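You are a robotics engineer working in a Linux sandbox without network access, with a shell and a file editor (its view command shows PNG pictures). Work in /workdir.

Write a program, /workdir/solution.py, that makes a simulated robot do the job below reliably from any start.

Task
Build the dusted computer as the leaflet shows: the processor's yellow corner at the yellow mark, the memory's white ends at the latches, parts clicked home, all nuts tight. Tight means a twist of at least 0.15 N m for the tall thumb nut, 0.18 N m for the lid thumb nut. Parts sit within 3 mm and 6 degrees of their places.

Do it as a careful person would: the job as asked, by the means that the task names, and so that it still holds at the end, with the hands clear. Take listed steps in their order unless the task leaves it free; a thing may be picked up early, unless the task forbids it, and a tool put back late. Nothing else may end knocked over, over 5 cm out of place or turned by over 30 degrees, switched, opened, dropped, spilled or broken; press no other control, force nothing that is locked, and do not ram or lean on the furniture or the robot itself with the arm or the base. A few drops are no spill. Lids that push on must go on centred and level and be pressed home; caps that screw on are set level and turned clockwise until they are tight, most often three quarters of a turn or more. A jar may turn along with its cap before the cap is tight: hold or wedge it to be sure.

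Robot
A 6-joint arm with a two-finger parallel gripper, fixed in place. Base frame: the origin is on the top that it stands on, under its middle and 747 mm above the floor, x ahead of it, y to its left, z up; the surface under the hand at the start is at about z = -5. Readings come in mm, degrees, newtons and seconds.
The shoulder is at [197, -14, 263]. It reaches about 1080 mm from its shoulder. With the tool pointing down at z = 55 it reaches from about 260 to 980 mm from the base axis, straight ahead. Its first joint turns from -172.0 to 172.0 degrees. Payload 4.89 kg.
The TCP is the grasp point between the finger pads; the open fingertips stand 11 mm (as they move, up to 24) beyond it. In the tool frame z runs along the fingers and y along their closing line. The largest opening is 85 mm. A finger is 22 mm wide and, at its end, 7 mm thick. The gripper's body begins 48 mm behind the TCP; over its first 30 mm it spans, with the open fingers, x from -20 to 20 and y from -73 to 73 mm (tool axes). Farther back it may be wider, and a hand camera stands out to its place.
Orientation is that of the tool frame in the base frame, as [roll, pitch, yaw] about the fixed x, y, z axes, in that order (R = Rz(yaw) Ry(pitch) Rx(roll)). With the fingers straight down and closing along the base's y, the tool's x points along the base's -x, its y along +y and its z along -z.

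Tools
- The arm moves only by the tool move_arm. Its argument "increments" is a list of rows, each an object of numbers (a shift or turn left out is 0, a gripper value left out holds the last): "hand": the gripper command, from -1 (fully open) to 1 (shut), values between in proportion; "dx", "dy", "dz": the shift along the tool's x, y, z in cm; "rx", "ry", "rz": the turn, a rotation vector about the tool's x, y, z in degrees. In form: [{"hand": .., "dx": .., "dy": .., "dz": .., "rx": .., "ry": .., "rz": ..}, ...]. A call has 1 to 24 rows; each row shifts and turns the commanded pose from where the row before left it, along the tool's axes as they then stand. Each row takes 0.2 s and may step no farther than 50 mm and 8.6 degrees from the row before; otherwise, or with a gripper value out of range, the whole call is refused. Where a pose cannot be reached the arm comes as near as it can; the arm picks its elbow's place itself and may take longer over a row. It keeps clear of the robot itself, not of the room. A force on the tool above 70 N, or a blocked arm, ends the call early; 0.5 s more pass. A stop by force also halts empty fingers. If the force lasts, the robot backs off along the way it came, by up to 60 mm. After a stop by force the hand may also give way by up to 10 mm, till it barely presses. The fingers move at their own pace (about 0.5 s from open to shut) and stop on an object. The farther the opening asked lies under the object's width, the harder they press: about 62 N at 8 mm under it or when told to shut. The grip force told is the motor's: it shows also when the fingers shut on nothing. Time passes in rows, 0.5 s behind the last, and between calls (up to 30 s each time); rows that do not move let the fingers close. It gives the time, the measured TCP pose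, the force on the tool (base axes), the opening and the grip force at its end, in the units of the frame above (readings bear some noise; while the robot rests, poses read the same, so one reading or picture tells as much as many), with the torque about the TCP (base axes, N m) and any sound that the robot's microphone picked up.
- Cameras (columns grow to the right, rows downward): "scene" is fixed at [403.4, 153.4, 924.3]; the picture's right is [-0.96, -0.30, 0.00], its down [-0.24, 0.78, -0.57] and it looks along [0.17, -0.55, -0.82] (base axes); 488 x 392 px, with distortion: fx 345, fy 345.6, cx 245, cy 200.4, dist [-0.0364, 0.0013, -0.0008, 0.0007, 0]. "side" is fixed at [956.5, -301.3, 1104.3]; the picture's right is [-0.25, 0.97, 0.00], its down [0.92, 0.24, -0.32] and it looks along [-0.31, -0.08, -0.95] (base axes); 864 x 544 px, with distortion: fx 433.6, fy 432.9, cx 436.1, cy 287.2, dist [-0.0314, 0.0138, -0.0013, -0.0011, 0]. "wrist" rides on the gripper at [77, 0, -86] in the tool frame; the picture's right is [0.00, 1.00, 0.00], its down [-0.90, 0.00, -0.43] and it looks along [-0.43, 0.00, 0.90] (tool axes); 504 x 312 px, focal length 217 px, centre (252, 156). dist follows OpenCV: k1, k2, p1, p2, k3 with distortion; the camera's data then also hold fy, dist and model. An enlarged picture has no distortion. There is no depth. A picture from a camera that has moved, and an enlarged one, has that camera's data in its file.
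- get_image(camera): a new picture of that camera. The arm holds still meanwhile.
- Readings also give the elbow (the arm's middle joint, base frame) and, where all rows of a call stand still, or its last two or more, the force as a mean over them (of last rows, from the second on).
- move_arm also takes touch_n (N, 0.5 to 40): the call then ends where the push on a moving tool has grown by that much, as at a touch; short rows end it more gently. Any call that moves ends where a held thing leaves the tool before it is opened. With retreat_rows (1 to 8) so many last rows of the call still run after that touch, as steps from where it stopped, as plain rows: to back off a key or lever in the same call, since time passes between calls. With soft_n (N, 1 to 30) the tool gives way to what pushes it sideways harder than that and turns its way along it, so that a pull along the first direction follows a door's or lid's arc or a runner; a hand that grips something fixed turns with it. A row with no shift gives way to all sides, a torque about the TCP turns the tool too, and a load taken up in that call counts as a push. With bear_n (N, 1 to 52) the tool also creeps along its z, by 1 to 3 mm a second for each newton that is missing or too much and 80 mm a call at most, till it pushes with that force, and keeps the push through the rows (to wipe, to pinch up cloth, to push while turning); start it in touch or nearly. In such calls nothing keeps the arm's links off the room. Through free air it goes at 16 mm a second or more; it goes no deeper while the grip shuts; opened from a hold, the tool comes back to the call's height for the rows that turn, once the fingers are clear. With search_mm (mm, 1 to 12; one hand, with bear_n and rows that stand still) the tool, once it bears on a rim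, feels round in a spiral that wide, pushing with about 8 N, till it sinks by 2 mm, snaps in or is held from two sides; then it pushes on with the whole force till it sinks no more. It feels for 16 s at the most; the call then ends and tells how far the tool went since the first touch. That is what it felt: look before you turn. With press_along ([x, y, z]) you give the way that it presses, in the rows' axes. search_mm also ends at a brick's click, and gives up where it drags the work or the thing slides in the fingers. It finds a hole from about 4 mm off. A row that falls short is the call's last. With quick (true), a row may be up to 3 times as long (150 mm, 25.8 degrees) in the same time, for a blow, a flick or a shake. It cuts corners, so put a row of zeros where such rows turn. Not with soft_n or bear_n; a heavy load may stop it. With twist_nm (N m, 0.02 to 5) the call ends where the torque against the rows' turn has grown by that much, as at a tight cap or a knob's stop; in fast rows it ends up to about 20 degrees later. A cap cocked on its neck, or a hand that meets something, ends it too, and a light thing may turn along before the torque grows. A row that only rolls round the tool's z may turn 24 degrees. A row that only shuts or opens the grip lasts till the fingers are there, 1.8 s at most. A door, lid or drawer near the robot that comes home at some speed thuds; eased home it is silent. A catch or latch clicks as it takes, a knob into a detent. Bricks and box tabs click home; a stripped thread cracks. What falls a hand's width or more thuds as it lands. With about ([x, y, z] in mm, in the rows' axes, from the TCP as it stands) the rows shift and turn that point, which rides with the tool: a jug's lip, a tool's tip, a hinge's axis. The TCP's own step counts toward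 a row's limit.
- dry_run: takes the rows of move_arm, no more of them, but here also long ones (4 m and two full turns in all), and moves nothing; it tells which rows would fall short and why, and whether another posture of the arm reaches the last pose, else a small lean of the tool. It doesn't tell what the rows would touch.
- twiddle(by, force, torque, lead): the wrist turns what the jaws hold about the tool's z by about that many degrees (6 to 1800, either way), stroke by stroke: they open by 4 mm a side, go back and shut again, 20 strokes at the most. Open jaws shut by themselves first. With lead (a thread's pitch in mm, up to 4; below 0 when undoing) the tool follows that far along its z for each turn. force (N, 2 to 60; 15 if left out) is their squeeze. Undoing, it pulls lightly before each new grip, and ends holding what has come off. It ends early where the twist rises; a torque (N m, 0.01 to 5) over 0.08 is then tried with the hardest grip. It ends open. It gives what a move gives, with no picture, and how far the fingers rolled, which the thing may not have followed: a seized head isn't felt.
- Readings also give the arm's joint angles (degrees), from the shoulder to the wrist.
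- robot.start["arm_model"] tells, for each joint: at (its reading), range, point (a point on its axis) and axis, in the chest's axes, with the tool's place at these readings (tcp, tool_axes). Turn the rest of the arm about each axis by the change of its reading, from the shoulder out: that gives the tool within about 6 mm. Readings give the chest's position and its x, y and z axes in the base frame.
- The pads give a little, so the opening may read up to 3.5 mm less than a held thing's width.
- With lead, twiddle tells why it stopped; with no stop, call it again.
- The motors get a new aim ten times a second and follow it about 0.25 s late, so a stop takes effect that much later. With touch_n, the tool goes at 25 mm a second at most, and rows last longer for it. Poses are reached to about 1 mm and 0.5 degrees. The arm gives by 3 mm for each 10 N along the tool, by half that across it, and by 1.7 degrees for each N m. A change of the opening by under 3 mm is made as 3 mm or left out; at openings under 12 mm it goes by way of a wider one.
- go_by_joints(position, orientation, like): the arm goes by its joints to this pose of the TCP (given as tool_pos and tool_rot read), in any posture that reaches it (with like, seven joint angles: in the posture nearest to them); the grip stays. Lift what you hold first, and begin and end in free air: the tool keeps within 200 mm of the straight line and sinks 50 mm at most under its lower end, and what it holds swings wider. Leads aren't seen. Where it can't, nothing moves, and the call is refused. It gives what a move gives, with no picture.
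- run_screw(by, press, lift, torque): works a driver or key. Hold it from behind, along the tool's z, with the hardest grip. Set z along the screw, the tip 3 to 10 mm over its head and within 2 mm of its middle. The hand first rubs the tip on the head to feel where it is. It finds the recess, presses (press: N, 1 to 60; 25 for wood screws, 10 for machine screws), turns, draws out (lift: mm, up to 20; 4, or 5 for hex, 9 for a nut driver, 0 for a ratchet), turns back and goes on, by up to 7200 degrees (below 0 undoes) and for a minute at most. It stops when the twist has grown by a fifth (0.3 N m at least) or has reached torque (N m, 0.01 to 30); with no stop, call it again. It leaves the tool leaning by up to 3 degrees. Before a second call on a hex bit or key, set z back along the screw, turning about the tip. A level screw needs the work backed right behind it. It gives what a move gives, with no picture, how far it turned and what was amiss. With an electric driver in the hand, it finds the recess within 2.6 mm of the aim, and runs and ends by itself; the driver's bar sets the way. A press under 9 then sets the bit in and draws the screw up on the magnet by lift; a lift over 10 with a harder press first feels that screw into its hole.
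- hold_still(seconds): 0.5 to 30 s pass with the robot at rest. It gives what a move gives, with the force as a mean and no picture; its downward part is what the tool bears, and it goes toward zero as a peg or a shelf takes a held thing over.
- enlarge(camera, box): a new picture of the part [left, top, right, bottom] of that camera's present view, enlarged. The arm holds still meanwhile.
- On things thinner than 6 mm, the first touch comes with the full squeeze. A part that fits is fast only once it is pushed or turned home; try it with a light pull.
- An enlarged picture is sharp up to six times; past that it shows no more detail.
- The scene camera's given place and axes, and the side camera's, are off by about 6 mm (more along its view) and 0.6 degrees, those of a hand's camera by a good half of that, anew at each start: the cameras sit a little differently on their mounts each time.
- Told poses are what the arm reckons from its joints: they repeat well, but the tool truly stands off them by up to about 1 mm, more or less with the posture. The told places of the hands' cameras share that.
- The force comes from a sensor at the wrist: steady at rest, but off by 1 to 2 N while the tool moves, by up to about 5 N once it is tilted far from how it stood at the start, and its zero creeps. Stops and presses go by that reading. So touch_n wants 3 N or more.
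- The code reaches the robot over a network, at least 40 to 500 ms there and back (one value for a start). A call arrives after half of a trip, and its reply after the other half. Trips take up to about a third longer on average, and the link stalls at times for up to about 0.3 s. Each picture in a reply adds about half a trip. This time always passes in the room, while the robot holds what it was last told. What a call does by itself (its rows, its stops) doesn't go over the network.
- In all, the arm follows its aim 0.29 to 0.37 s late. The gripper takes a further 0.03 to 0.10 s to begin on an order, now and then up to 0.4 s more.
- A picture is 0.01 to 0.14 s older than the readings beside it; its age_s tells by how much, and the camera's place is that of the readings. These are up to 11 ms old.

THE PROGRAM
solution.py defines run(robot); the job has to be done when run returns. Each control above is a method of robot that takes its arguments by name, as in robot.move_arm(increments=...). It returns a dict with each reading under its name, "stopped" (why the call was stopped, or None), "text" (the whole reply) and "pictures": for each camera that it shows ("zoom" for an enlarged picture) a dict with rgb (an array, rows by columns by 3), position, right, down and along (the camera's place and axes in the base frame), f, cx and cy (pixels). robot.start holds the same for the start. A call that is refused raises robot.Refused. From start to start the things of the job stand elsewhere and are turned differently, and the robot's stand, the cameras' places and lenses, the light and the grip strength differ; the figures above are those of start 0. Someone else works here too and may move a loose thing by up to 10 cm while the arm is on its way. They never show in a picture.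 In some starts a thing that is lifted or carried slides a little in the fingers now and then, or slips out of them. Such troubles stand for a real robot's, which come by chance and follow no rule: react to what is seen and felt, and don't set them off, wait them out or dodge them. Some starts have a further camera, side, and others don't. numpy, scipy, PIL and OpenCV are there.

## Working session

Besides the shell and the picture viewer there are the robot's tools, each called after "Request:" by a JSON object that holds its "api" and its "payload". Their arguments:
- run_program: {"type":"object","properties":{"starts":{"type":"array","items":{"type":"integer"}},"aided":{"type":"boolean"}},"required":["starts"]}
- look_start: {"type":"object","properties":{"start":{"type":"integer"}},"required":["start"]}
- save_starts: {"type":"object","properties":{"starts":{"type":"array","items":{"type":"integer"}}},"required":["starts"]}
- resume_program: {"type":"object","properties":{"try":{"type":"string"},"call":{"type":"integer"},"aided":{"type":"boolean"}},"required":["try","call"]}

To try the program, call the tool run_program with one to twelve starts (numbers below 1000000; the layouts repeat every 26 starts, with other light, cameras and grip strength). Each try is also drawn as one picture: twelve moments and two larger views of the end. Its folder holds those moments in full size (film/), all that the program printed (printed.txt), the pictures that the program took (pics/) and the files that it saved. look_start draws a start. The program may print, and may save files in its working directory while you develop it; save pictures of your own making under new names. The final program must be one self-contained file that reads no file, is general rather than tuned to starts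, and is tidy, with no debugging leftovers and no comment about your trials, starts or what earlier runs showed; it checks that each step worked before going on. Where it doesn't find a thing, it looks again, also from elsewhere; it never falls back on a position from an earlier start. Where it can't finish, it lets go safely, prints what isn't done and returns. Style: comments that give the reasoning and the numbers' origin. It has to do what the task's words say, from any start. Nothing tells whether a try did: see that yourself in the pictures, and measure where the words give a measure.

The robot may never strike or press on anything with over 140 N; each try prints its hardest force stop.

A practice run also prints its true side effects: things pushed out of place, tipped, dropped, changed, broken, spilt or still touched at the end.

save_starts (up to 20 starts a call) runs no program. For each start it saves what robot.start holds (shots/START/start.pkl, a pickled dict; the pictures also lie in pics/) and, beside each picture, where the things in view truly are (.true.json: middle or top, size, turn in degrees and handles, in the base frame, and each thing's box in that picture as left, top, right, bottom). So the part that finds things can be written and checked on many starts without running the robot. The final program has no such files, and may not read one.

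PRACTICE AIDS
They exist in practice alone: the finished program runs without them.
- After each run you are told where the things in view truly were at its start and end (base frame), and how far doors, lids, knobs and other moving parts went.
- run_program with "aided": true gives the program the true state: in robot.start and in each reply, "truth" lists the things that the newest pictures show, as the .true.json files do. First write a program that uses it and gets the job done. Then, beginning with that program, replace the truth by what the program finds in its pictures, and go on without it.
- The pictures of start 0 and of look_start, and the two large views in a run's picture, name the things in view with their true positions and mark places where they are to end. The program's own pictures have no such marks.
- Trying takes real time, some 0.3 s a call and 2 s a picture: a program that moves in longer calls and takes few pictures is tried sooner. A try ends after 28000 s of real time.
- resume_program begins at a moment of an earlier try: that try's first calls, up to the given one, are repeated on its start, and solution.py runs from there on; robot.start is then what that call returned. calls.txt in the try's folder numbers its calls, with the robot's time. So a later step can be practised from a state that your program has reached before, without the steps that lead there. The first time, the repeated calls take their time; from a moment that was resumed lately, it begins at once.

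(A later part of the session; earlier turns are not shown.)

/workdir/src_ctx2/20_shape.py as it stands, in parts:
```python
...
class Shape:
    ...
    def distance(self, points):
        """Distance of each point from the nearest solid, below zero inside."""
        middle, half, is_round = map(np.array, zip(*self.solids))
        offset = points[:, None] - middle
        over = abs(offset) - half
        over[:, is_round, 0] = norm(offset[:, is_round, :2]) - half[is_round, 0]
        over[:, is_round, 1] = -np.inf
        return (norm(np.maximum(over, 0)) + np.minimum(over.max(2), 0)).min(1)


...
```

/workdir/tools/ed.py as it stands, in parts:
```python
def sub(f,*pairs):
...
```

```bash
cd /workdir && cat src/75_eyes.py src/80_builder.py
```

```text
# -------------------------------------------------------------------- eyes

SURE, LIKELY = 0.7, 0.5  # merits of a sighting; look-alikes reach about 0.5
SURVEY_HEIGHT = 540  # of the camera: the whole mat is in view and the hand is well above the leaflet


class Astray(Trouble):
    """A thing is not where it was thought to be; with no thing named, it is not known which."""

    def __init__(self, thing=None):
        super().__init__(f"the {thing.name} was not where it had been" if thing else "something was in the way")
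        self.thing = thing


class Eyes:
    """Finding things with the cameras."""

    def __init__(self, bench):
        self.bench, self.arm = bench, bench.arm
        self.panoramas = []

    def tool_for(self, eye, heading, lean):
        """The tool pose that puts the camera at a place; at a lean of 25 it looks straight down."""
        return flat(*eye, heading) @ turn(X, 180) @ turn(Y, lean) @ shift(*-self.arm.lens[:3, 3])

    def sightings(self, thing, view, middle, radius, most=6):
        """A thing's fits in a view, in each of its rests on the plane through a middle."""
        others = self.bench.obstacles(thing)
        fits = [fit for rest in (thing.usual,)
                for fit in sightings(view, thing.shape, rest, thing.period if rest is UPRIGHT else 360,
                                     middle, radius, others, most)]
        twins = [t.middle for t in self.bench.parts if t is not thing and t.name == thing.name and t.T is not None]
        return [fit for fit in fits if all(norm(apply(fit.T, thing.corners().mean(0)) - twin) > 15 for twin in twins)]

    def surveys(self, places):
        """Panoramas from high above each place, looking four ways."""
        root = self.arm.kinematics.root[:2]
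        for place in places:
            way = place[:2] - root
            eye = (*(root + way * np.clip(norm(way), 480, 620) / norm(way)), SURVEY_HEIGHT)
            tools = [self.tool_for(eye, bearing(way) + heading, 20) for heading in (20, 100, 190, 280)]
            tools = [tool for tool in tools if self.bench.is_free(tool)]
            while tools:
                tools.sort(key=self.bench.effort)
                self.bench.travel(tools.pop(0))
                self.panoramas = self.panoramas[-5:] + [self.arm.panorama()]
                DEV.keep("survey", self.panoramas[-1:])
                yield self.panoramas[-1]

    def find(self, things, views):
        """Go through views till all the things have been seen for sure; else make do with likely sightings."""
        best = {thing: Fit(None, 0, 0) for thing in things}
        for thing in things:
            thing.T = None
        for view in views:
            for thing in things:
                if thing.T is None:
                    middle = (*self.bench.frame.T[:2, 3], self.bench.height)
                    best[thing] = best_of([best[thing], *self.sightings(thing, view, middle, 680)])
                    if best[thing].merit > SURE + 0.1 * (thing is self.bench.leaflet):
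                        thing.T = best[thing].T
            if all(thing.T is not None for thing in things):
                break
        for thing in things:
            if best[thing].merit > LIKELY:
                thing.T = best[thing].T
            DEV.seen("find", thing, best[thing])

    def find_frame(self):
        """The fixed cameras tell roughly where the frame is; the hand's camera makes sure."""
        frame, hints = self.bench.frame, []
        middle = (*self.arm.kinematics.root[:2], self.bench.height)
        self.arm.line(shift(z=SURVEY_HEIGHT - 110 - self.arm.tool[2, 3]) @ self.arm.tool)
        for camera in self.arm.robot.start["pictures"]:
            view = View(self.arm.robot.get_image(camera=camera)["pictures"][camera], Mount())
            hints += self.sightings(frame, view, middle, 950)[:1]
        places = [fit.T[:3, 3] for fit in sorted(hints, key=lambda fit: -fit.merit) if fit.merit > 0.1]
        DEV.log("hints", [(fit.merit, fit.T[:2, 3]) for fit in hints])
        for view in self.surveys(places + [self.arm.tool[:3, 3]]):
            fit = best_of(self.sightings(frame, view, middle, 950))
            if fit.merit > LIKELY - 0.1:
                frame.T = fit_edges([view], frame.shape, fit.T, (8, 8, 12, 0.3, 0.3, 2), 4).T
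                self.bench.height = frame.T[2, 3]
                beside = view.project(1.12 * frame.shape.spots["not dark"], frame.T)
                self.arm.mount.mat = np.median(sample(view.rgb, beside), axis=0)
                DEV.seen("find", frame, fit)
                return
        raise Trouble("the frame is nowhere to be seen")

    def calibrate(self):
        """Fit the camera's mounting error and the frame's pose to views of the frame from all sides."""
        bench, frame, views = self.bench, self.bench.frame, []
        outward = bearing(frame.T[:3, 3] - self.arm.kinematics.root)
        for heading, lean in ((320, 25), (280, -5), (220, 45), (180, 0), (100, 40), (80, 0), (30, 5)):
            for distance, share in itertools.product((290, 350, 420), (1, 0.5, 0)):
                tool = self.tool_for(frame.T[:3, 3], outward + heading, 15 + share * (lean - 15))
                tool = shift(*-distance * (tool @ self.arm.lens @ turn(X, 8))[:3, 2]) @ tool
                if bench.is_free(tool, 2 * TRAVEL_MARGIN):
                    bench.travel(tool)
                    views.append(self.arm.close_up(apply(frame.T, frame.corners(8))))
                    break
        fit = fit_edges(views, frame.shape, level(frame.T), (10, 10, 10, 0.05, 0.05, 2), 9, mount=self.arm.mount)
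        DEV.keep("calib", views)
        DEV.seen("calib", frame, fit, len(views), to_twist(self.arm.mount.error))
        if fit.support < 0.6 or len(views) < 4:
            raise Trouble("the views of the frame do not agree")
        frame.T, bench.height = level(fit.T), fit.T[2, 3]

    def lookouts(self):
        """Places from above which the table can be searched."""
        frame, holder = self.bench.frame, self.bench.holder
        yield frame.T[:3, 3]
        if holder.T is not None:
            yield holder.T[:3, 3]
            yield 2 * frame.T[:3, 3] - holder.T[:3, 3]

    def get_bearings(self):
        """Find everything on the table."""
        bench = self.bench
        self.find_frame()
        self.panoramas = []
        views = self.surveys(self.lookouts())
        fixtures = [bench.holder, bench.leaflet]
        self.find(fixtures, views)
        for thing in fixtures:
            if thing.T is None:
                raise Trouble(f"the {thing.name} is nowhere to be seen")
        self.calibrate()
        self.find(fixtures + [part for part in bench.parts if part.berth is None],
                  itertools.chain(self.panoramas, views))
        for part in bench.parts:
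            if part.berth is not None:
                part.T, part.on = part.berth.pose, bench.holder
        self.map_mat()

    def map_mat(self):
        """Note the mat's outline: the patch of its colour that lies round the frame."""
        steps = np.arange(-700, 700, 4)
        cells = lattice(steps, steps, (0,)) + self.bench.frame.T[:3, 3]
        is_mat = np.any([view.inside(view.project(cells)) & (view.likeness("mat", cells) > 0.7)
                         for view in self.panoramas], axis=0)
        grid = cv2.erode(is_mat.reshape(len(steps), -1).astype(np.uint8), np.ones((3, 3)))
        labels = cv2.connectedComponents(grid)[1].ravel()
        beside = labels[self.bench.frame.shape.distance(apply(inv(self.bench.frame.T), cells)) < 20]
        self.bench.mat = cv2.convexHull(np.float32(cells[np.isin(labels, beside[beside > 0]), :2]))

    def frame_on(self, thing, T, margin=10, most_tiles=2):
        return self.arm.close_up(apply(T, thing.corners(margin)), most_tiles)

    def refit(self, thing, views, guess, doubt, pivot=UPRIGHT, more=()):
        """Fit a thing near a guess, and judge the fit by its edges and colours."""
        others = [*self.bench.obstacles(thing), *more]
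        fit = fit_closely(views, thing.shape, guess, doubt, others, pivot)
        DEV.seen("refit", thing, fit, "by", to_twist(inv(guess @ pivot) @ fit.T @ pivot))
        return fit

    def look_at(self, part, views):
        """Add a view of a lying part to views and correct its pose."""
        bench, holder = self.bench, self.bench.holder
        if part.on is holder and not views:
            fit = self.refit(holder, [self.arm.picture()], holder.T, (4, 4, 0.3, 0.02, 0.02, 2))
            if fit.support < 0.6:
                raise Astray(holder)
            bench.move(holder, fit.T)
        views.append(self.frame_on(part, part.T))
        if part.on is holder and part.rest is UPRIGHT:
            doubt = part.play
        else:
            doubt = ON_THE_MAT if part.lies_level else (2, 2, 1, 2, 2, 2)
        fit = self.refit(part, views, part.T, doubt, inv(part.rest))
        DEV.keep("look", views, [(part, fit.T)], self.bench.obstacles(part))
        if fit.support < 0.6 or fit.merit < 0.3:
            raise Astray(part)
        part.T = fit.T

    def look_in_hand(self, view):
        """Correct how the held part sits in the hand: it can slide and swivel between the pads.

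        One picture tells little of depth, so a slide is believed only if it fits clearly better.
        """
        bench, part = self.bench, self.bench.held
        pads = inv(bench.in_hand) @ shift(z=fingertip(self.arm.opening) - 5)
        kept, slid = (self.refit(part, [view], self.arm.tool @ bench.in_hand, doubt, pads)
                      for doubt in ((0.4, 0.3, 0.03, 0.02, 0.03, 0.2), (3, 0.3, 3, 0.02, 3, 0.2)))
        fit = slid if slid.support > kept.support + 0.06 else kept
        if fit.support < 0.5:
            raise Trouble("it does not sit in the fingers as it should")
        bench.in_hand = inv(self.arm.tool) @ fit.T

    def look_at_seat(self, seat, span, doubt):
        """Correct the held part's pose and its seat's from one picture, so that the camera's errors cancel."""
        bench, part, base = self.bench, self.bench.held, seat.base
        around = seat.pose[:3, 3] + lattice((-span, span), (-span, span), (0,))
        view = self.arm.close_up(np.vstack([apply(self.arm.tool @ bench.in_hand, part.corners(5)), around]), 6)
        DEV.keep("seat", [view], [(part, self.arm.tool @ bench.in_hand)])
        self.look_in_hand(view)
        held = (part.shape, self.arm.tool @ bench.in_hand)
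        if base is None:
            spots = seat.pose[:3, 3] + lattice(*[np.arange(-20, 21, 4)] * 2, (0,))
            spots = spots[view.sees(spots, Shape(1), UPRIGHT, [held, *bench.obstacles()])]
            if (view.likeness("mat", spots) < 0.1).sum() > 15:
                raise Astray()
            return
        fit = self.refit(base, [view], base.T, (doubt, doubt, 0.2, 0.01, 0.01, doubt / 4), shift(*seat.T[:3, 3]), [held])
        DEV.keep("seat", [view], [(part, held[1]), (base, fit.T)], bench.obstacles(base))
        if fit.support > 0.6:
            bench.move(base, fit.T)
        elif fit.count > 60 and doubt > 1:
            raise Astray(base)

    def is_seated(self, part, seat):
        """Whether a picture shows a part in its seat, the right way round, within half of what is allowed."""
        views = [self.frame_on(part, seat.pose, 15, 4)]
        seated, free = (self.refit(part, views, seat.pose, doubt)
                        for doubt in ((0.7, 0.7, 0.2, 0.2, 0.2, 1), (3, 3, 3, 4, 4, 3)))
        DEV.keep("built", views, [(part, seated.T), (part, free.T)])
        miss = to_twist(inv(seat.pose) @ free.T) * (1, 1, 1, 1, 1, part.period != ANY_TURN)
        if free.support > seated.support + 0.06 and (norm(miss[:3]) > 1.5 or norm(miss[3:]) > 3):
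            return False
        part.T = seated.T
        return seated.support > 0.55 and seated.merit > 0.15
# ----------------------------------------------------------------- builder

MOST_MOVES = 10  # how often a part may be taken up before the job is given up
# Two and a half times the twist asked for, since a reading is off by up to 0.15 N m,
# and half of what the fingers can bring to bear.
TIGHT = 0.45
STROKE_STEP = 20  # degrees of a row that turns a nut


class Builder:
    """The steps of the job."""

    def __init__(self, robot):
        self.arm = Arm(robot)
        self.bench = Bench(self.arm)
        self.eyes = Eyes(self.bench)
        self.grip = None  # the grip last taken

    def grasp(self, part, grip):
        arm, bench, views = self.arm, self.bench, []

        def goal(rise):
            return shift(z=rise) @ part.lie @ grip.coming

        bench.travel(bench.free_above(goal(70)))
        arm.jaws(OPEN)
        self.eyes.look_at(part, views)
        arm.jaws(grip.opening)
        above = max(22, 8 + apply(part.T, part.shape.points)[:, 2].max() - apply(goal(0), fingertip(grip.width) * Z)[2])
        if not arm.line(goal(above), 10, touch_n=6):
            raise Astray()
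        self.eyes.look_at(part, views)
        arm.settle(goal(above), 0.5)
        if not arm.line(goal(0), 4, touch_n=5) and apart(arm.tool, goal(0))[0] > 2:
            raise Astray()
        arm.settle(goal(0), 0.6, 1)
        DEV.keep("before", [self.arm.picture()], [(part, part.T)])
        if not arm.grip(grip.width):
            raise Astray(part)
        # The jaws bring the part to their middle and square to their pads; the rest of their miss stays.
        miss = to_twist(inv(arm.tool) @ goal(0)) * (1, 0, 1, 0, 1, 0)
        bench.held, bench.in_hand, self.grip = part, from_twist(miss) @ inv(grip.T), grip
        if not arm.rise(25, 5, touch_n=8):
            self.let_go()
            raise Astray(part)
        part.on = None

    def let_go(self):
        arm, bench = self.arm, self.bench
        arm.ease()
        bench.held.T, bench.held = arm.tool @ bench.in_hand, None
        arm.jaws(self.grip.opening)

    def withdraw(self):
        """Rise from a part and open the jaws wide, out of the camera's way."""
        if not self.arm.rise(50, 8, touch_n=5):
            raise Trouble("the fingers caught on something")
        self.arm.jaws(OPEN)

    def height(self, seat):
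        """How far the held part is above a seat."""
        return (self.arm.tool @ self.bench.in_hand - seat.pose)[2, 3]

    def lower(self, seat, snaps=False):
        """Bring the held part down into a seat. Where it sticks, lift it, look again and try a little aside."""
        arm, bench = self.arm, self.bench

        def goal(rise, aside=0.0):
            tool = seat.pose @ inv(bench.in_hand)
            return shift(*(rise * Z + aside * unit(np.cross(tool[:3, 1], Z)))) @ tool

        bench.travel(bench.free_above(goal(seat.depth + 30)))
        self.eyes.look_at_seat(seat, 90, 2)
        # The grip fixes the part across the pads, so it is along them that it may be off.
        for attempt, aside in enumerate((0, 0, 0.7, -0.7, 1.4, -1.4)):
            if not arm.line(goal(seat.depth + 5), 5, touch_n=8 if attempt else 4):
                raise Astray()
            if seat.base is not None:
                self.eyes.look_at_seat(seat, 45, 0.5)
                arm.settle(goal(seat.depth + 3, aside), angle=min(0.3, 30 / bench.held.shape.extent))
            arm.line(goal(-4, aside), 1, touch_n=3.5)
            allowed = seat.catch + 1.8 + 0.3 * attempt
            if self.height(seat) > allowed and attempt and seat.base is bench.frame:
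                arm.bear(8, search_mm=3)
            DEV.log("height", attempt, self.height(seat))
            if self.height(seat) < allowed and (not snaps or self.press(seat, attempt > 1)):
                return
            arm.ease()
            if seat.base is None:
                raise Astray()
        raise Trouble("it does not go into its place")

    def press(self, seat, insist):
        """Press the held part, by steps up to the 45 N that a fit may take and a little more, till it snaps home.

        False if it stands on something and does not sink at all.
        """
        start = self.height(seat)
        for force in (15, 25, 35, 45, 52):
            self.arm.bear(force)
            if self.arm.snapped:
                self.arm.bear(force)
                self.bench.held.clicked = True
                return True
            if force > 20 and start - self.height(seat) < 0.7 and not insist:
                break
        return start - self.height(seat) > 2.5 or self.height(seat) < 2

    def press_with_fingertips(self, part, seat):
        """Press home a part that slid in the fingers instead."""
        arm, top = self.arm, part.shape.points[:, 2].max()
        tool = shift(*apply(seat.pose, (0, 0, top + fingertip(0)))) @ pose((seat.pose @ part.grips[0].T)[:3, :3])
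        tool = min((tool, tool @ turn(Z, 180)), key=self.bench.effort)
        self.bench.travel(shift(z=50) @ tool)
        arm.jaws(0)
        arm.line(shift(z=-2) @ tool, 3, touch_n=4)
        for force in (25, 40, 52):
            if not part.clicked:
                arm.bear(force)
                part.clicked = arm.snapped
        arm.ease()
        self.withdraw()

    def stroke(self, nut):
        """The tool pose at a nut from which the hand can turn farthest, and by how many steps."""
        bench, grip, runs = self.bench, nut.grips[0], [[]]
        tools = [nut.seat.pose @ turn(Z, angle) @ grip.T for angle in range(0, 360, STROKE_STEP)]
        rolls = [(solution[0][6], tool) for tool in tools if (solution := self.arm.kinematics.solve(tool))]
        for roll, tool in sorted(rolls, key=first):
            if abs(roll) < 168 and bench.clearance(tool, grip.opening, bench.obstacles(nut)) > -1:
                runs[-1].append(tool)
            else:
                runs.append([])
        run = max(runs, key=len)
        if len(run) < 5:
            raise Trouble("there is no room to turn it")
        return run[0], len(run) - 1

    def screw(self, nut, turns=None):
        """Turn a nut down stroke by stroke, by so many turns, or else till it is tight."""
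        arm, grip = self.arm, nut.grips[0]
        start, steps = self.stroke(nut)
        left = 360 * (nut.seat.catch / nut.pitch + 3 if turns is None else turns)
        arm.jaws(grip.opening)
        if apart(arm.tool, start)[0] > 8:
            self.bench.travel(start)
        while left > STROKE_STEP:
            back = arm.kinematics.solve(start)[0][6] - arm.reply["joint angles"][6]
            if abs(back) > 10:
                count = int(abs(back) / 23) + 1
                arm.roll(back / count, count, twist_nm=0.3)
            arm.line(start)
            arm.settle(start, 0.6, 0.6)
            zero, begin = arm.twist, arm.reply["joint angles"][6]
            if not arm.grip(grip.width):
                raise Astray(nut)
            end = begin + min(steps * STROKE_STEP, left)
            # Fast while it runs freely, then by small steps with a reading after each.
            arm.roll(STROKE_STEP, int((end - begin) / STROKE_STEP), bear_n=3, twist_nm=0.3)
            DEV.log("twist", arm.twist - zero, arm.reply["joint angles"][6] - begin)
            while arm.twist - zero < TIGHT and arm.reply["joint angles"][6] < end - 10:
                arm.roll(5, 2)
                DEV.log("twist", arm.twist - zero)
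            tight, left = arm.twist - zero >= TIGHT, left - (end - begin)
            arm.jaws(grip.opening)
            if tight:
                return
        if turns is None:
            raise Trouble("it does not get tight")

    def put_in(self, part, seat):
        self.lower(seat, part.snaps)
        above = self.height(seat)
        self.let_go()
        mate = next((other for other in self.bench.parts if other.name == part.name and other.built), None)
        # The first nut of a pair is left half a millimetre short, or it would cock what it holds.
        if part.pitch:
            self.screw(part, None if mate else (min(above, seat.catch) - 0.8) / part.pitch)
        self.withdraw()
        if part.snaps and not part.clicked:
            self.press_with_fingertips(part, seat)
        if not (part.clicked if part.snaps else self.eyes.is_seated(part, seat)):
            raise Astray(part)
        if part.snaps:
            part.T = seat.pose
        part.built, part.on = True, seat.base
        if part.pitch and mate:
            for nut in (mate, part):
                self.screw(nut)
                self.withdraw()

    def set_down(self, part, seat):
        self.lower(seat)
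        self.let_go()
        part.T, part.on = part.lie, seat.base
        self.withdraw()

    def advance(self, part):
        """Build a part in, or else bring it one step nearer to that."""
        bench = self.bench
        way = bench.direct_way(part, part.lie)
        finish = self.set_down if way is NO_WAY else self.put_in
        cost, grip, seat = bench.way_round(part, part.lie) if way is NO_WAY else way
        if grip is None:
            raise Trouble("the hand cannot get at it")
        DEV.log("way", finish.__name__, cost, grip.T, seat.T)
        self.grasp(part, grip)
        finish(part, seat)

    def work(self):
        DEV.restore(self) or self.eyes.get_bearings()
        for part in self.bench.parts:
            while not part.built:
                DEV.mark(part.name, self)
                self.advance(part)


def run(robot):
    Builder(robot).work()
```

```bash
cd /workdir && cat tools/build.py tools/lg tools/l tools/v.py tools/ed.py; ls tools exp runs; cat tools/dev.py; cat tools/det.py; du -sh runs; df -h . | tail -1
```

```text
"build.py [final] [state.pkl] [extra.py]"
import sys,glob,re,base64,zlib
s='\n\n\n'.join(open(f).read().strip('\n') for f in sorted(glob.glob('/workdir/src/*.py')))+'\n'
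if 'final' in sys.argv:
    s=s.replace('DEV.restore(self) or ','')
    s=''.join(l for l in s.splitlines(True) if not l.lstrip().startswith('DEV.'))
    assert 'DEV' not in s
else:
    st=[a for a in sys.argv if a.endswith('.pkl')]
    for a in sys.argv[1:]:
        if a.endswith('.py'): s+='\n'+open(a).read()
    s+='\nSTATE=%r\n'%(base64.b64encode(zlib.compress(open(st[0],'rb').read())) if st else None)+open('/workdir/tools/devtail.py').read()
compile(s,'solution.py','exec');open('/workdir/solution.py','w').write(s);print(len(s.splitlines()),'lines')
#!/bin/bash
# lg FROM N [run]: condensed log
R=${3:-$(ls -d /workdir/runs/*/ | sort | tail -1)}
sed -n "/$1/,\$p" $R/log.txt | awk '/refit/{k=$1 $2 $3 $4; if(k==last) next; last=k} /^  File|^    /{next} {print}' | sed 's/the force on the tool changed by as much as was asked; the commanded pose now lies on the row.s line, as far along as the tool got/TOUCH/; s/\(\.[0-9]\)0\b/\1/g; s/-0\.0\b/0/g; s/\b0\.0\b/0/g' | cut -c1-${W:-330} | head -$2
#!/bin/bash
# newest run dir
ls -d /workdir/runs/*/ | sort | tail -1
"v.py ncols w h [raw] files: overlays of kept views"
exec(open('/workdir/tools/dev.py').read())
ims=[];raw='raw' in sys.argv
import glob,os
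R=os.environ.get('R') or sorted(glob.glob('/workdir/runs/*/'))[-1]
files=[g for f in sys.argv[4:] if f!='raw' for g in ([f] if os.path.exists(f) else sorted(glob.glob(R+'/v*'+f+'*')))]
for f in files:
    V,items,others=kept(f)
    for v in V[-1:] if items else V:
        sc=min(int(sys.argv[2])/v.size[0],int(sys.argv[3])/v.size[1])
        im=v.rgb[...,::-1];im=(255*np.clip(im/max(60,np.percentile(im,99.5)),0,1)**.8).astype(np.uint8)
        im=cv2.resize(im,None,fx=sc,fy=sc,interpolation=cv2.INTER_AREA if sc<1 else cv2.INTER_CUBIC)
        for k,(s,T) in enumerate([] if raw else items):
            for x,y in v.outline(s,T,others+items[:k]+items[k+1:])[1]*sc-.5: cv2.circle(im,(int(x*16),int(y*16)),10,((255,0,255),(0,255,255),(255,255,0))[k%3],-1,cv2.LINE_AA,4)
        cv2.putText(im,f.split('start')[-1][:-4],(4,14),0,0.45,(0,255,255),1);ims.append(im)
sheet(ims,*map(int,sys.argv[1:4]))
def sub(f,*pairs):
    import glob
    p=glob.glob(f'/workdir/src/{f}*')[0] if f[0].isdigit() else f;s=open(p).read()
    for a,b in zip(pairs[::2],pairs[1::2]):
        if isinstance(a,tuple):
            i=s.index(a[0]);j=s.index(a[1],i+1) if a[1] else len(s);s=s[:i]+b+s[j:]
        else:
            assert a in s,a
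            s=s.replace(a,b,1)
    open(p,'w').write(s)
exp:
base.py
e1.py
e2.py
e3.py
e4.py
e5.py
e6.py
tw.py

runs:
003_start0
004_start0
005_start0
006_start0
006_start17
006_start20
008_start1
008_start11
008_start17
008_start18
008_start20
008_start24
008_start25
008_start3
008_start6
008_start8
009_start0
010_start0
011_start0
012_start0
013_start0
014_start0
015_start0
016_start0
017_start0
018_start0
019_start0
020_start0
021_start0
022_start0
023_start1
023_start6

tools:
ba.py
build.py
col.py
det.py
dev.py
devtail.py
ed.py
feas.py
hand.py
l
lay.py
lg
m.py
meas1.py
meas2.py
meas3.py
mont.py
pick.py
plan.py
reach.py
v.py
import pickle,sys,glob,cv2,numpy as np,json,time,itertools
from scipy.spatial.transform import Rotation
np.set_printoptions(suppress=True,precision=2,linewidth=170)
for f in sorted(glob.glob('/workdir/src/*.py')): exec(compile(open(f).read(),f,'exec'))
def overlay(view,items,others=(),crop=True,sc=1,pad=25):
    im=view.rgb[...,::-1];im=(255*np.clip(im/max(60,np.percentile(im,99.5)),0,1)**.8).astype(np.uint8)
    im=cv2.resize(im,None,fx=sc,fy=sc,interpolation=cv2.INTER_CUBIC);A=[]
    for shape,T in items:
        _,px,_=view.outline(shape,T,others);A.append(px*sc)
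        for u,v in px*sc-.5: cv2.circle(im,(int(u*16),int(v*16)),12,(255,0,255),-1,cv2.LINE_AA,4)
    A=np.vstack(A)
    if crop and len(A):
        lo=np.maximum(A.min(0)-pad,0).astype(int);hi=(A.max(0)+pad).astype(int);im=im[lo[1]:hi[1],lo[0]:hi[0]]
    return im
def sheet(ims,n,w,h,name='/workdir/out/m.png'):
    out=[]
    for im in ims:
        s=min(w/im.shape[1],h/im.shape[0]);im=cv2.resize(im,(int(im.shape[1]*s),int(im.shape[0]*s)),interpolation=cv2.INTER_AREA if s<1 else cv2.INTER_CUBIC)
        c=np.zeros((h,w,3),np.uint8);c[:im.shape[0],:im.shape[1]]=im;out.append(c)
    while len(out)%n: out.append(out[0]*0)
    cv2.imwrite(name,np.vstack([np.hstack(out[i:i+n]) for i in range(0,len(out),n)]))
def fit_params(views,build,p0,T,doubt,mount=None,reaches=(2,1.5,1,.7,.5,.5),others=(),fitf=False,sig=2):
    "fit pose + shape parameters (+ mount). build(**params)->Shape"
    keys=list(p0);n=len(keys);f0=[v.focal for v in views]
    x=np.r_[np.zeros(6),to_twist(mount.error) if mount else np.zeros(6),0,[p0[k] for k in keys]].astype(float);x0=x.copy();x0[6:12]=0
    D=np.r_[doubt,MOUNT_DOUBT,1 if fitf else 1e-4,np.full(n,sig)]
    counts=[];orig=Shape._shares
    def mk(x,record=False):
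        it=iter(counts)
        def sh(self,l,least):
            if record: r=orig(self,l,least);counts.append(r);return r
            return next(it)
        if record: counts.clear()
        Shape._shares=sh
        try:
            s=build(**dict(zip(keys,x[13:])));P=T@from_twist(x[:6])
            if mount: mount.error=from_twist(x[6:12])
            for v,f in zip(views,f0): v.focal=f*(1+x[12]/100)
            return s,P,[s.outline(apply(inv(P),v.camera[:3,3]))[0] for v in views]
        finally: Shape._shares=orig
    for reach in reaches:
        s,P,allp=mk(x,True);M=[]
        for k,v in enumerate(views):
            for m in match_edges([v],s,P,reach,others):
                from scipy.spatial import cKDTree
                M.append((k,cKDTree(allp[k]).query(m[1])[1],m))
        def res(x):
            s,P,allp=mk(x);return np.concatenate([((views[k].project(allp[k][i],P)-m[3])*m[2]).sum(1) for k,i,m in M])
        r=res(x);J=np.array([(res(x+d)-r)/.01 for d in .01*np.eye(len(x))]).T
        w=np.concatenate([m[4] for k,i,m in M]);wd=np.concatenate([np.full(len(i),m[5]) for k,i,m in M])
        for _ in range(5):
            t=w/(1+(r/(.35*wd))**2)**2/(.35*wd)**2
            st=-np.linalg.solve(J.T@(t[:,None]*J)+np.diag(D**-2.),J.T@(t*r)+(x-x0)/D**2);x=x+st;r=r+J@st
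    s,P,_=mk(x,True)
    print('pose',to_twist(P),'yaw %.2f'%bearing(P[:3,0]),'up',P[:3,2].round(4)*57.3,'support %.2f'%np.mean((abs(r)<1)&(w>.15)),'med %.2f'%np.median(abs(r)),*(('mount',x[6:12],'f',x[12]) if mount else ()))
    print(', '.join(f'{k}={v:.2f}' for k,v in zip(keys,x[13:])))
    return s,P
def load(pattern,mount): return [View(pickle.load(open(f,'rb')),mount) for f in sorted(glob.glob(pattern))]
def truth(i):
    T={}
    for f in glob.glob(f'/workdir/shots/*/pics/*.true.json'):
        if int(f.split('/')[3])%26==i%26:
            for t in json.load(open(f))['things']:
                L=T.setdefault(t['name'],[])
                if all(norm(np.subtract(t['centre'],o['centre']))>8 for o in L): L.append(t)
    return T
def start(i): return pickle.load(open(f'/workdir/shots/{i}/start.pkl','rb'))

def stitched(i,k,verbose=False):
    P=[[pickle.load(open(f'/workdir/runs/008_start{i}/s{k}_{r}{c}.pkl','rb')) for c in range(3)] for r in range(2)]
    I=[[p['rgb'].astype(np.float32)+.5 for p in row] for row in P];A=[np.ones(6)];b=[np.zeros(3)]
    for r in range(2):
        for c in range(3):
            for r2,c2 in ((r,c+1),(r+1,c)):
                if r2<2 and c2<3:
                    u,v=(I[r][c][:,-1],I[r2][c2][:,0]) if r2==r else (I[r][c][-1],I[r2][c2][0])
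                    a=np.zeros(6);a[r*3+c]=1;a[r2*3+c2]=-1;A.append(a);b.append(np.median(np.log(v/u),0))
    g=np.exp(np.linalg.lstsq(np.array(A),np.array(b),rcond=None)[0])
    if verbose: print(i,k,g.T.round(2).tolist())
    p=dict(P[0][0]);p['rgb']=np.clip(np.vstack([np.hstack([I[r][c]*g[r*3+c] for c in range(3)]) for r in range(2)]),0,255).astype(np.uint8)
    p['truth']=[t for row in P for q in row for t in q['truth']]
    return p
def true_pose(t):
    n=t['name'];c=t['centre'];T=flat(*c,t['yaw'])
    if n=='tall thumb nut' and t['tilt']>45: return T@turn(Y,-78)@shift(z=-18.5)
    if n=='power module' and t['tilt']>45: return T@turn(X,90)@shift(z=-18)
    return T@shift(z=-t['size'][2]/2)
def kept(f):
    d=pickle.load(open(f,'rb'));m=Mount();m.error=d['error'];m.mat=d['mat'];V=[]
    def sh(sol): s=Shape(1);s.solids=sol;return s
    for v in d['views']:
        T=v['told'];V.append(View(dict(rgb=cv2.imdecode(v['jpg'],1),position=T[:3,3],right=T[:3,0],down=T[:3,1],along=T[:3,2],f=v['f'],cx=v['c'][0],cy=v['c'][1]),m,[(sh(b),T) for b,T in v['blinds']]))
    return V,[(SHAPES[n](),T) for n,T in d['items']],[(sh(b),T) for b,T in d['others']]
SHAPES={'frame':frame_shape,'holder':holder_shape,'leaflet':leaflet_shape,'processor':processor_shape,'heat sink':sink_shape,'tall nut':tall_nut_shape,'fan':fan_shape,'memory stick':memory_shape,'network card':card_shape,'power module':power_shape,'drive':drive_shape,'lid':lid_shape,'lid nut':lid_nut_shape}

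def ortho(v,T,x0,x1,y0,y1,z,sc=20,tick=2,plane='xy'):
    "rectified picture of plane z (or plane xz at y=z, yz at x=z) in frame T, with grid ticks"
    xs=np.arange(x0,x1,1/sc);ys=np.arange(y1,y0,-1/sc);gx,gy=np.meshgrid(xs,ys);gz=gx*0+z
    P=np.dstack({'xy':[gx,gy,gz],'xz':[gx,gz,gy],'yz':[gz,gx,gy],'yx':[gy,gx,gz]}[plane])
    px=(v.project(P,T)-.5).astype(np.float32);im=cv2.remap(v.rgb[...,::-1],px,None,cv2.INTER_CUBIC)
    im=(255*np.clip(im/max(60,np.percentile(im,99.5)),0,1)**.7).astype(np.uint8)
    for x in range(int(np.ceil(x0/tick))*tick,int(x1),tick):
        u=int((x-x0)*sc);im[::6,u]=(0,255,255);cv2.putText(im,str(x),(u+1,10),0,.35,(255,0,255),1)
    for y in range(int(np.floor(y1/tick))*tick,int(y0),-tick):
        u=int((y1-y)*sc);im[u,::6]=(0,255,255);cv2.putText(im,str(y),(1,u-1),0,.35,(255,0,255),1)
    return im
exec(open('/workdir/tools/dev.py').read())
I=np.eye(4)
SH={'computer frame':(frame_shape(),I,360),'leaflet':(leaflet_shape(),I,360),'cooling fan':(fan_shape(),I,90),'heat sink':(sink_shape(),I,180),'lid thumb nut':(lid_nut_shape(),I,1),'parts holder':(holder_shape(),I,360),'power module':(power_shape(),shift(z=5)@turn(X,90)@shift(z=-18),360),'tall thumb nut':(tall_nut_shape(),shift(z=10.7)@turn(Y,-78)@shift(z=-18.5),360),'window lid':(lid_shape(),I,180)}
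names=[n for n in SH if len(sys.argv)<2 or any(a in n for a in sys.argv[1:])]
R={n:([],[],[]) for n in names}
for i in (1,3,6,8,11,17,18,20,24,25):
  for k in range(3):
    p=stitched(i,k);v=View(p,Mount());F=true_pose(truth(i)['computer frame'][0])
    for n in names:
        t0=time.time();fits=sightings(v,*SH[n],F[:3,3],700);R[n][2].append(time.time()-t0)
        T={tuple(t['centre']):true_pose(t) for t in p['truth']+(truth(i).get(n,[]) if n in('leaflet','parts holder') else []) if t['name']==n}
        good=lambda f,P:norm(f.T[:2,3]-P[:2,3])<16 and (SH[n][2]==1 or abs(wrap(bearing((f.T@inv(SH[n][1]))[:3,0])-bearing((P@inv(SH[n][1]))[:3,0]),SH[n][2]))<8)
        for P in T.values():
            vis=v.inside(v.project(SH[n][0].points,P),20).mean()
            if vis>(.3 if n=='leaflet' else .95): R[n][0].append((round(max([f.merit for f in fits if good(f,P)],default=0),2),i,k))
        R[n][1].append((round(max([f.merit for f in fits if not any(good(f,P) for P in T.values())],default=0),2),i,k))
for n in names: print(n,'%.1fs'%np.mean(R[n][2]),len(R[n][0]),'true',*['%.2f(%d,%d)'%x for x in sorted(R[n][0])[:4]],'med %.2f'%np.median([x[0] for x in R[n][0]]),'false',*['%.2f(%d,%d)'%x for x in sorted(R[n][1])[-3:]])
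722M	runs
/dev/vda        252G  2.2G   79G   3% /
```

```bash
cd /workdir && cat tools/devtail.py; cat tools/feas.py; cat > /tmp/e.py <<'EOF'
exec(open('/workdir/tools/ed.py').read())
sub('20','''        middle, half, is_round = map(np.array, zip(*self.solids))''','''        if not self.solids:
            return np.full(len(points), np.inf)
        middle, half, is_round = map(np.array, zip(*self.solids))''')
EOF
python3 /tmp/e.py; time python3 tools/det.py
```

```text
import pickle, time, traceback, base64, zlib
np.set_printoptions(suppress=True, precision=2, linewidth=250, legacy='1.25')
class Dev:
    NAMES={'frame':'computer frame','holder':'parts holder','tall nut':'tall thumb nut','fan':'cooling fan','drive':'solid state drive','lid':'window lid','lid nut':'lid thumb nut'}
    def __init__(s): s.f=None;s.n=0;s.k=0;s.truth={};s.t0=time.time();s.t=0;s.bench=None
    def wrap(s,robot):
        s.f=open('log.txt','w')
        class R:
            start=robot.start;Refused=robot.Refused
            def __getattr__(_,name):
                def f(**kw):
                    s.n+=1;r=getattr(robot,name)(**kw);s.take(r);return r
                return f
        s.take(robot.start);return R()
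    def take(s,r):
        D={}
        for t in r.get('truth') or []: D.setdefault(t['name'],[]).append(t)
        s.truth.update(D)
    def fmt(s,x):
        if isinstance(x,(float,np.floating)): return '%.2f'%x
        if isinstance(x,np.ndarray) and x.shape==(4,4):
            e=Rotation.from_matrix(x[:3,:3]).as_euler('xyz',degrees=True);return '<%.1f %.1f %.1f|%.1f %.1f %.1f>'%(*x[:3,3],*e)
        if isinstance(x,(list,tuple,np.ndarray)): return '['+' '.join(s.fmt(v) for v in x)+']'
        return str(x)
    def log(s,*a):
        if s.f: print('%d'%s.n,*map(s.fmt,a),file=s.f,flush=True)
    def call(s,arm,control,kw):
        r=arm.reply;o={k:v for k,v in kw.items() if k not in('increments','press_along')}
        known=('time','tool_pos','tool_rot','ft_force','ft_torque','grip_width','grasp_force','joint angles','elbow','chest','joints allow','mean force')
        extra=[l for l in r['text'].split('\n') if l and not l.startswith(known)]
        b=s.bench;rel=inv(b.frame.T)@arm.tool@(b.in_hand if b.held else np.eye(4)) if b and b.frame.T is not None else arm.tool
        s.log('  .',control[:5],len(kw.get('increments',())),*['%s=%s'%(k,s.fmt(v)) for k,v in o.items()],'t%d'%r['time'],rel,'F',(np.round(b.frame.T[:3,:3].T@r['ft_force'],1) if b and b.frame.T is not None else r['ft_force']),'w',r['grip_width'],r['grasp_force'],*extra)
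    def keep(s,name,views,items=(),others=()):
        s.k+=1
        pickle.dump(dict(views=[dict(jpg=cv2.imencode('.jpg',v.rgb,[1,96,cv2.IMWRITE_JPEG_SAMPLING_FACTOR,0x111111])[1],told=v.told,f=v.focal,c=v.centre,blinds=[(b.solids,T) for b,T in v.blinds]) for v in views],error=views[0].mount.error,mat=views[0].mount.mat,items=[(t.name,T) for t,T in items],others=[(b.solids,T) for b,T in others]),open('v%04d_%s.pkl'%(s.n,name.replace(' ','')),'wb'))
    def seen(s,what,thing,fit,*a):
        e=''
        L=s.truth.get(s.NAMES.get(thing.name,thing.name))
        if L and fit.T is not None:
            m=apply(fit.T,(0,0,L[0]['size'][2]/2));t=min(L,key=lambda t:norm(m-t['centre']));e='err '+s.fmt(m-t['centre'])
        s.log(what,thing.name,fit.T,'sup',fit.support,fit.count,'merit',fit.merit,e,*a)
    def mark(s,label,builder):
        b=builder.bench;a=b.arm
        st=dict(n=s.n,error=a.mount.error,mat=a.mount.mat,lens=a.told_lens,height=b.height,T=[t.T for t in (b.frame,b.holder,b.leaflet,*b.parts)],built=[p.built for p in b.parts],on=[p.on and p.on.name for p in b.parts],free=getattr(b,'mat',None))
        pickle.dump(st,open('state%04d.pkl'%s.n,'wb'));s.log('=====',label,'real %d'%(time.time()-s.t0))
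    def restore(s,builder):
        s.bench=b=builder.bench;a=b.arm
        if not STATE: return False
        st=pickle.loads(zlib.decompress(base64.b64decode(STATE)));s.n+=st['n']
        a.mount.error,a.mount.mat,a.told_lens,b.height,b.mat=st['error'],st['mat'],st['lens'],st['height'],st['free']
        for t,T in zip((b.frame,b.holder,b.leaflet,*b.parts),st['T']): t.T=T
        for p,x in zip(b.parts,st['built']): p.built=x
        N={t.name:t for t in (b.frame,b.holder,b.parts[1])}
        for k,p in enumerate(b.parts): p.on=N.get(st['on'][k]) if 'on' in st else p.seat.base if p.built else b.holder if p.berth else None
        return True
DEV=Dev()
_run=run
def run(robot):
    try: _run(DEV.wrap(robot))
    except Exception: DEV.log(traceback.format_exc());print(traceback.format_exc()[-700:])
    DEV.log('end real',time.time()-DEV.t0)
exec(open('/workdir/tools/dev.py').read())
N={'frame':'computer frame','holder':'parts holder','tall nut':'tall thumb nut','fan':'cooling fan','drive':'solid state drive','lid':'window lid','lid nut':'lid thumb nut'}
class A: pass
def world(i):
    a=A();a.kinematics=Kinematics(start(0));a.opening=85
    b=Bench(a);parts=b.parts;T=truth(i)
    for t in (b.frame,b.holder,b.leaflet,*parts):
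        L=T.get(N.get(t.name,t.name))
        if getattr(t,'berth',None) is not None: t.T=None if b.holder.T is None else t.berth.pose
        elif L: t.T=true_pose(L.pop())
    b.height=b.frame.T[2,3]-.5
    b.mat=cv2.convexHull(np.float32(np.vstack([apply(t.T,t.corners(5))[:,:2] for t in (b.frame,b.holder,b.leaflet,*parts) if t.T is not None])))
    return b
if __name__=='__main__':
  for i in range(26):
    b=world(i);o=[];t0=time.time()
    for p in b.parts:
        if p.T is not None:
            L=[]
            for _ in range(4):
                w=b.direct_way(p,p.lie)
                if w is not NO_WAY: L.append('%.0f'%w[0]);break
                w=b.way_round(p,p.lie)
                if w is NO_WAY: L.append('NONE');break
                L.append('%.0f(%d:%.0f>%.0f)'%(w[0],w[1].cost,*[angle_between((T@w[1].T)[:3,2],-Z) for T in(p.T,w[2].pose)]));p.T=w[2].pose
            if L[0]=='NONE' or len(L)>2 or int(L[0].split('(')[0])>(120 if p.name in('tall nut','power module') else 60) or len(L)>1 and p.name not in('tall nut','power module'): o.append(p.name.split()[0]+' '+' '.join(L))
        p.T=p.seat.pose;p.built=True
    print(i,'%.0fs'%(time.time()-t0),'; '.join(o))
computer frame 1.5s 26 true 0.45(1,0) 0.46(1,2) 0.51(8,0) 0.51(8,1) med 0.72 false 0.22(3,0) 0.22(3,1) 0.25(25,2)
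leaflet 0.4s 7 true 0.00(3,1) 0.00(3,2) 0.00(8,2) 0.00(20,0) med 0.00 false 0.90(17,0) 0.91(18,0) 0.95(25,0)
cooling fan 0.4s 19 true 0.51(20,2) 0.53(1,1) 0.57(24,0) 0.69(3,1) med 0.84 false 0.29(24,2) 0.30(25,1) 0.32(24,0)
heat sink 0.3s 10 true 0.58(11,2) 0.59(24,0) 0.68(17,2) 0.68(24,2) med 0.71 false 0.35(11,2) 0.35(24,0) 0.37(24,2)
lid thumb nut 0.1s 38 true 0.78(17,2) 0.87(3,0) 0.88(3,0) 0.90(11,0) med 0.95 false 0.39(17,1) 0.39(17,2) 0.42(24,2)
parts holder 0.3s 7 true 0.44(11,0) 0.44(11,2) 0.46(1,2) 0.65(25,2) med 0.65 false 0.65(18,1) 0.67(17,0) 0.71(18,2)
power module 0.7s 19 true 0.72(18,0) 0.76(3,2) 0.76(6,2) 0.77(3,0) med 0.86 false 0.45(25,0) 0.55(25,2) 0.63(17,0)
tall thumb nut 1.6s 57 true 0.59(11,1) 0.68(24,1) 0.72(18,1) 0.72(18,2) med 0.85 false 0.45(25,0) 0.49(6,0) 0.50(6,2)
window lid 0.3s 8 true 0.54(17,2) 0.60(1,2) 0.64(24,0) 0.75(6,2) med 0.78 false 0.30(17,2) 0.31(18,0) 0.32(18,2)
real	2m49.052s
user	2m50.708s
sys	0m0.877s
```

```bash
cd /workdir && python3 tools/build.py
```

```text
1883 lines
```

Request:
{"api": "run_program", "payload": {"starts": [1,6], "aided": true}}

```text
start 1: the program ran to its end; ended at 437 s after 339 calls; force stops 0; side effects: none; picture: runs/024_start1/film.png
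truly, at the start (base frame, mm): computer frame middle [760.0, -185.0, 42.0], turned 177.0 degrees; processor middle [391.0, -305.0, 18.0], turned -175.0 degrees; heat sink middle [1056.0, 8.0, 6.0], turned 89.0 degrees; window lid middle [1083.0, -194.0, 4.0], turned 111.0 degrees; tall thumb nut middle [564.0, -37.0, 1.0], turned 131.0 degrees; tall thumb nut middle [570.0, -128.0, 1.0], turned 151.0 degrees; cooling fan middle [877.0, -11.0, -3.0], turned -80.0 degrees; memory stick middle [581.0, -248.0, 10.0], turned -175.0 degrees; memory stick middle [541.0, -252.0, 10.0], turned -175.0 degrees; network card middle [446.0, -260.0, 18.0], turned 95.0 degrees; power module middle [427.0, -64.0, -4.0], turned -100.0 degrees; solid state drive middle [497.0, -256.0, 28.0], turned -175.0 degrees; lid thumb nut middle [508.0, -14.0, -2.0], turned -172.0 degrees; lid thumb nut middle [433.0, -141.0, -2.0], turned 132.0 degrees; parts holder middle [477.0, -257.0, 3.0], turned -175.0 degrees
truly, at the end (base frame, mm): computer frame middle [760.0, -184.0, 42.0], turned 177.0 degrees; processor middle [798.0, -204.0, 14.0], turned 177.0 degrees; heat sink middle [799.0, -204.0, 31.0], turned 177.0 degrees; window lid middle [1083.0, -194.0, 4.0], turned 111.0 degrees; tall thumb nut middle [801.0, -161.0, 38.0], turned -50.0 degrees; tall thumb nut middle [560.0, -85.0, 9.0], turned 88.0 degrees; cooling fan middle [877.0, -11.0, -3.0], turned -80.0 degrees; memory stick middle [581.0, -248.0, 10.0], turned -175.0 degrees; memory stick middle [541.0, -252.0, 10.0], turned -175.0 degrees; network card middle [446.0, -260.0, 18.0], turned 95.0 degrees; power module middle [355.0, -23.0, -4.0], turned -102.0 degrees; solid state drive middle [497.0, -256.0, 28.0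], turned -175.0 degrees; lid thumb nut middle [508.0, -14.0, -2.0], turned -172.0 degrees; lid thumb nut middle [433.0, -141.0, -2.0], turned 132.0 degrees; parts holder middle [477.0, -257.0, 3.0], turned -175.0 degrees
 arm.rise(25, 5, touch_n=8):
           ~~~~~~~~^^^^^^^^^^^^^^^^^^
  File "solution.py", line 1114, in rise
    return self.line(shift(z=height) @ self.aim, pace, **options)
           ~~~~~~~~~^^^^^^^^^^^^^^^^^^^^^^^^^^^^^^^^^^^^^^^^^^^^^
  File "solution.py", line 1111, in line
    return self.follow(straight(self.aim, goal, pace), **options)
           ~~~~~~~~~~~^^^^^^^^^^^^^^^^^^^^^^^^^^^^^^^^^^^^^^^^^^^
  File "solution.py", line 1101, in follow
    self.call("move_arm", increments=rows, **options)
    ~~~~~~~~~^^^^^^^^^^^^^^^^^^^^^^^^^^^^^^^^^^^^^^^^
  File "solution.py", line 1085, in call
    raise Slip("it slipped out of the fingers")
<run_path>.Slip: it slipped out of the fingers

start 6: the program ran to its end; ended at 820 s after 661 calls; force stops 0; side effects: oc rack is still touched; picture: runs/024_start6/film.png
truly, at the start (base frame, mm): computer frame middle [769.0, -189.0, 52.0], turned -174.0 degrees; processor middle [401.0, -277.0, 27.0], turned -171.0 degrees; heat sink middle [991.0, 36.0, 15.0], turned 152.0 degrees; window lid middle [1052.0, -151.0, 14.0], turned -174.0 degrees; tall thumb nut middle [594.0, 34.0, 10.0], turned -47.0 degrees; tall thumb nut middle [529.0, -74.0, 10.0], turned -20.0 degrees; cooling fan middle [752.0, 49.0, 7.0], turned 102.0 degrees; memory stick middle [586.0, -206.0, 20.0], turned -171.0 degrees; memory stick middle [547.0, -212.0, 20.0], turned -171.0 degrees; network card middle [453.0, -228.0, 28.0], turned 99.0 degrees; power module middle [473.0, -325.0, 5.0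], turned -153.0 degrees; solid state drive middle [503.0, -219.0, 38.0], turned -171.0 degrees; lid thumb nut middle [362.0, -82.0, 7.0], turned 131.0 degrees; lid thumb nut middle [413.0, -24.0, 7.0], turned 174.0 degrees; parts holder middle [484.0, -223.0, 12.0], turned -171.0 degrees
truly, at the end (base frame, mm): computer frame middle [769.0, -188.0, 52.0], turned -174.0 degrees; processor middle [810.0, -201.0, 23.0], turned -173.0 degrees; heat sink middle [811.0, -202.0, 41.0], turned -174.0 degrees; window lid middle [1052.0, -151.0, 14.0], turned -174.0 degrees; tall thumb nut middle [815.0, -246.0, 46.0], turned -31.0 degrees; tall thumb nut middle [805.0, -158.0, 47.0], turned 28.0 degrees; cooling fan middle [811.0, -202.0, 56.0], turned 96.0 degrees; memory stick middle [752.0, -202.0, 35.0], turned -173.0 degrees; memory stick middle [726.0, -205.0, 35.0], turned -174.0 degrees; network card middle [820.0, -112.0, 43.0], turned -173.0 degrees; power module middle [473.0, -325.0, 5.0], turned -153.0 degrees; solid state drive middle [503.0, -220.0, 37.0], turned -171.0 degrees; lid thumb nut middle [362.0, -82.0, 7.0], turned 131.0 degrees; lid thumb nut middle [413.0, -24.0, 7.0], turned 174.0 degrees; parts holder middle [483.0, -223.0, 12.0], turned -171.0 degrees; leaflet middle [877.0, -437.0, 132.0], turned -178.0 degrees
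Traceback (most recent call last):
  File "solution.py", line 1881, in run
    try: _run(DEV.wrap(robot))
         ~~~~^^^^^^^^^^^^^^^^^
  File "solution.py", line 1819, in run
    Builder(robot).work()
    ~~~~~~~~~~~~~~~~~~~^^
  File "solution.py", line 1815, in work
    self.advance(part)
    ~~~~~~~~~~~~^^^^^^
  File "solution.py", line 1807, in advance
    self.grasp(part, grip)
    ~~~~~~~~~~^^^^^^^^^^^^
  File "solution.py", line 1635, in grasp
    raise Astray()
<run_path>.Astray: something was in the way
```

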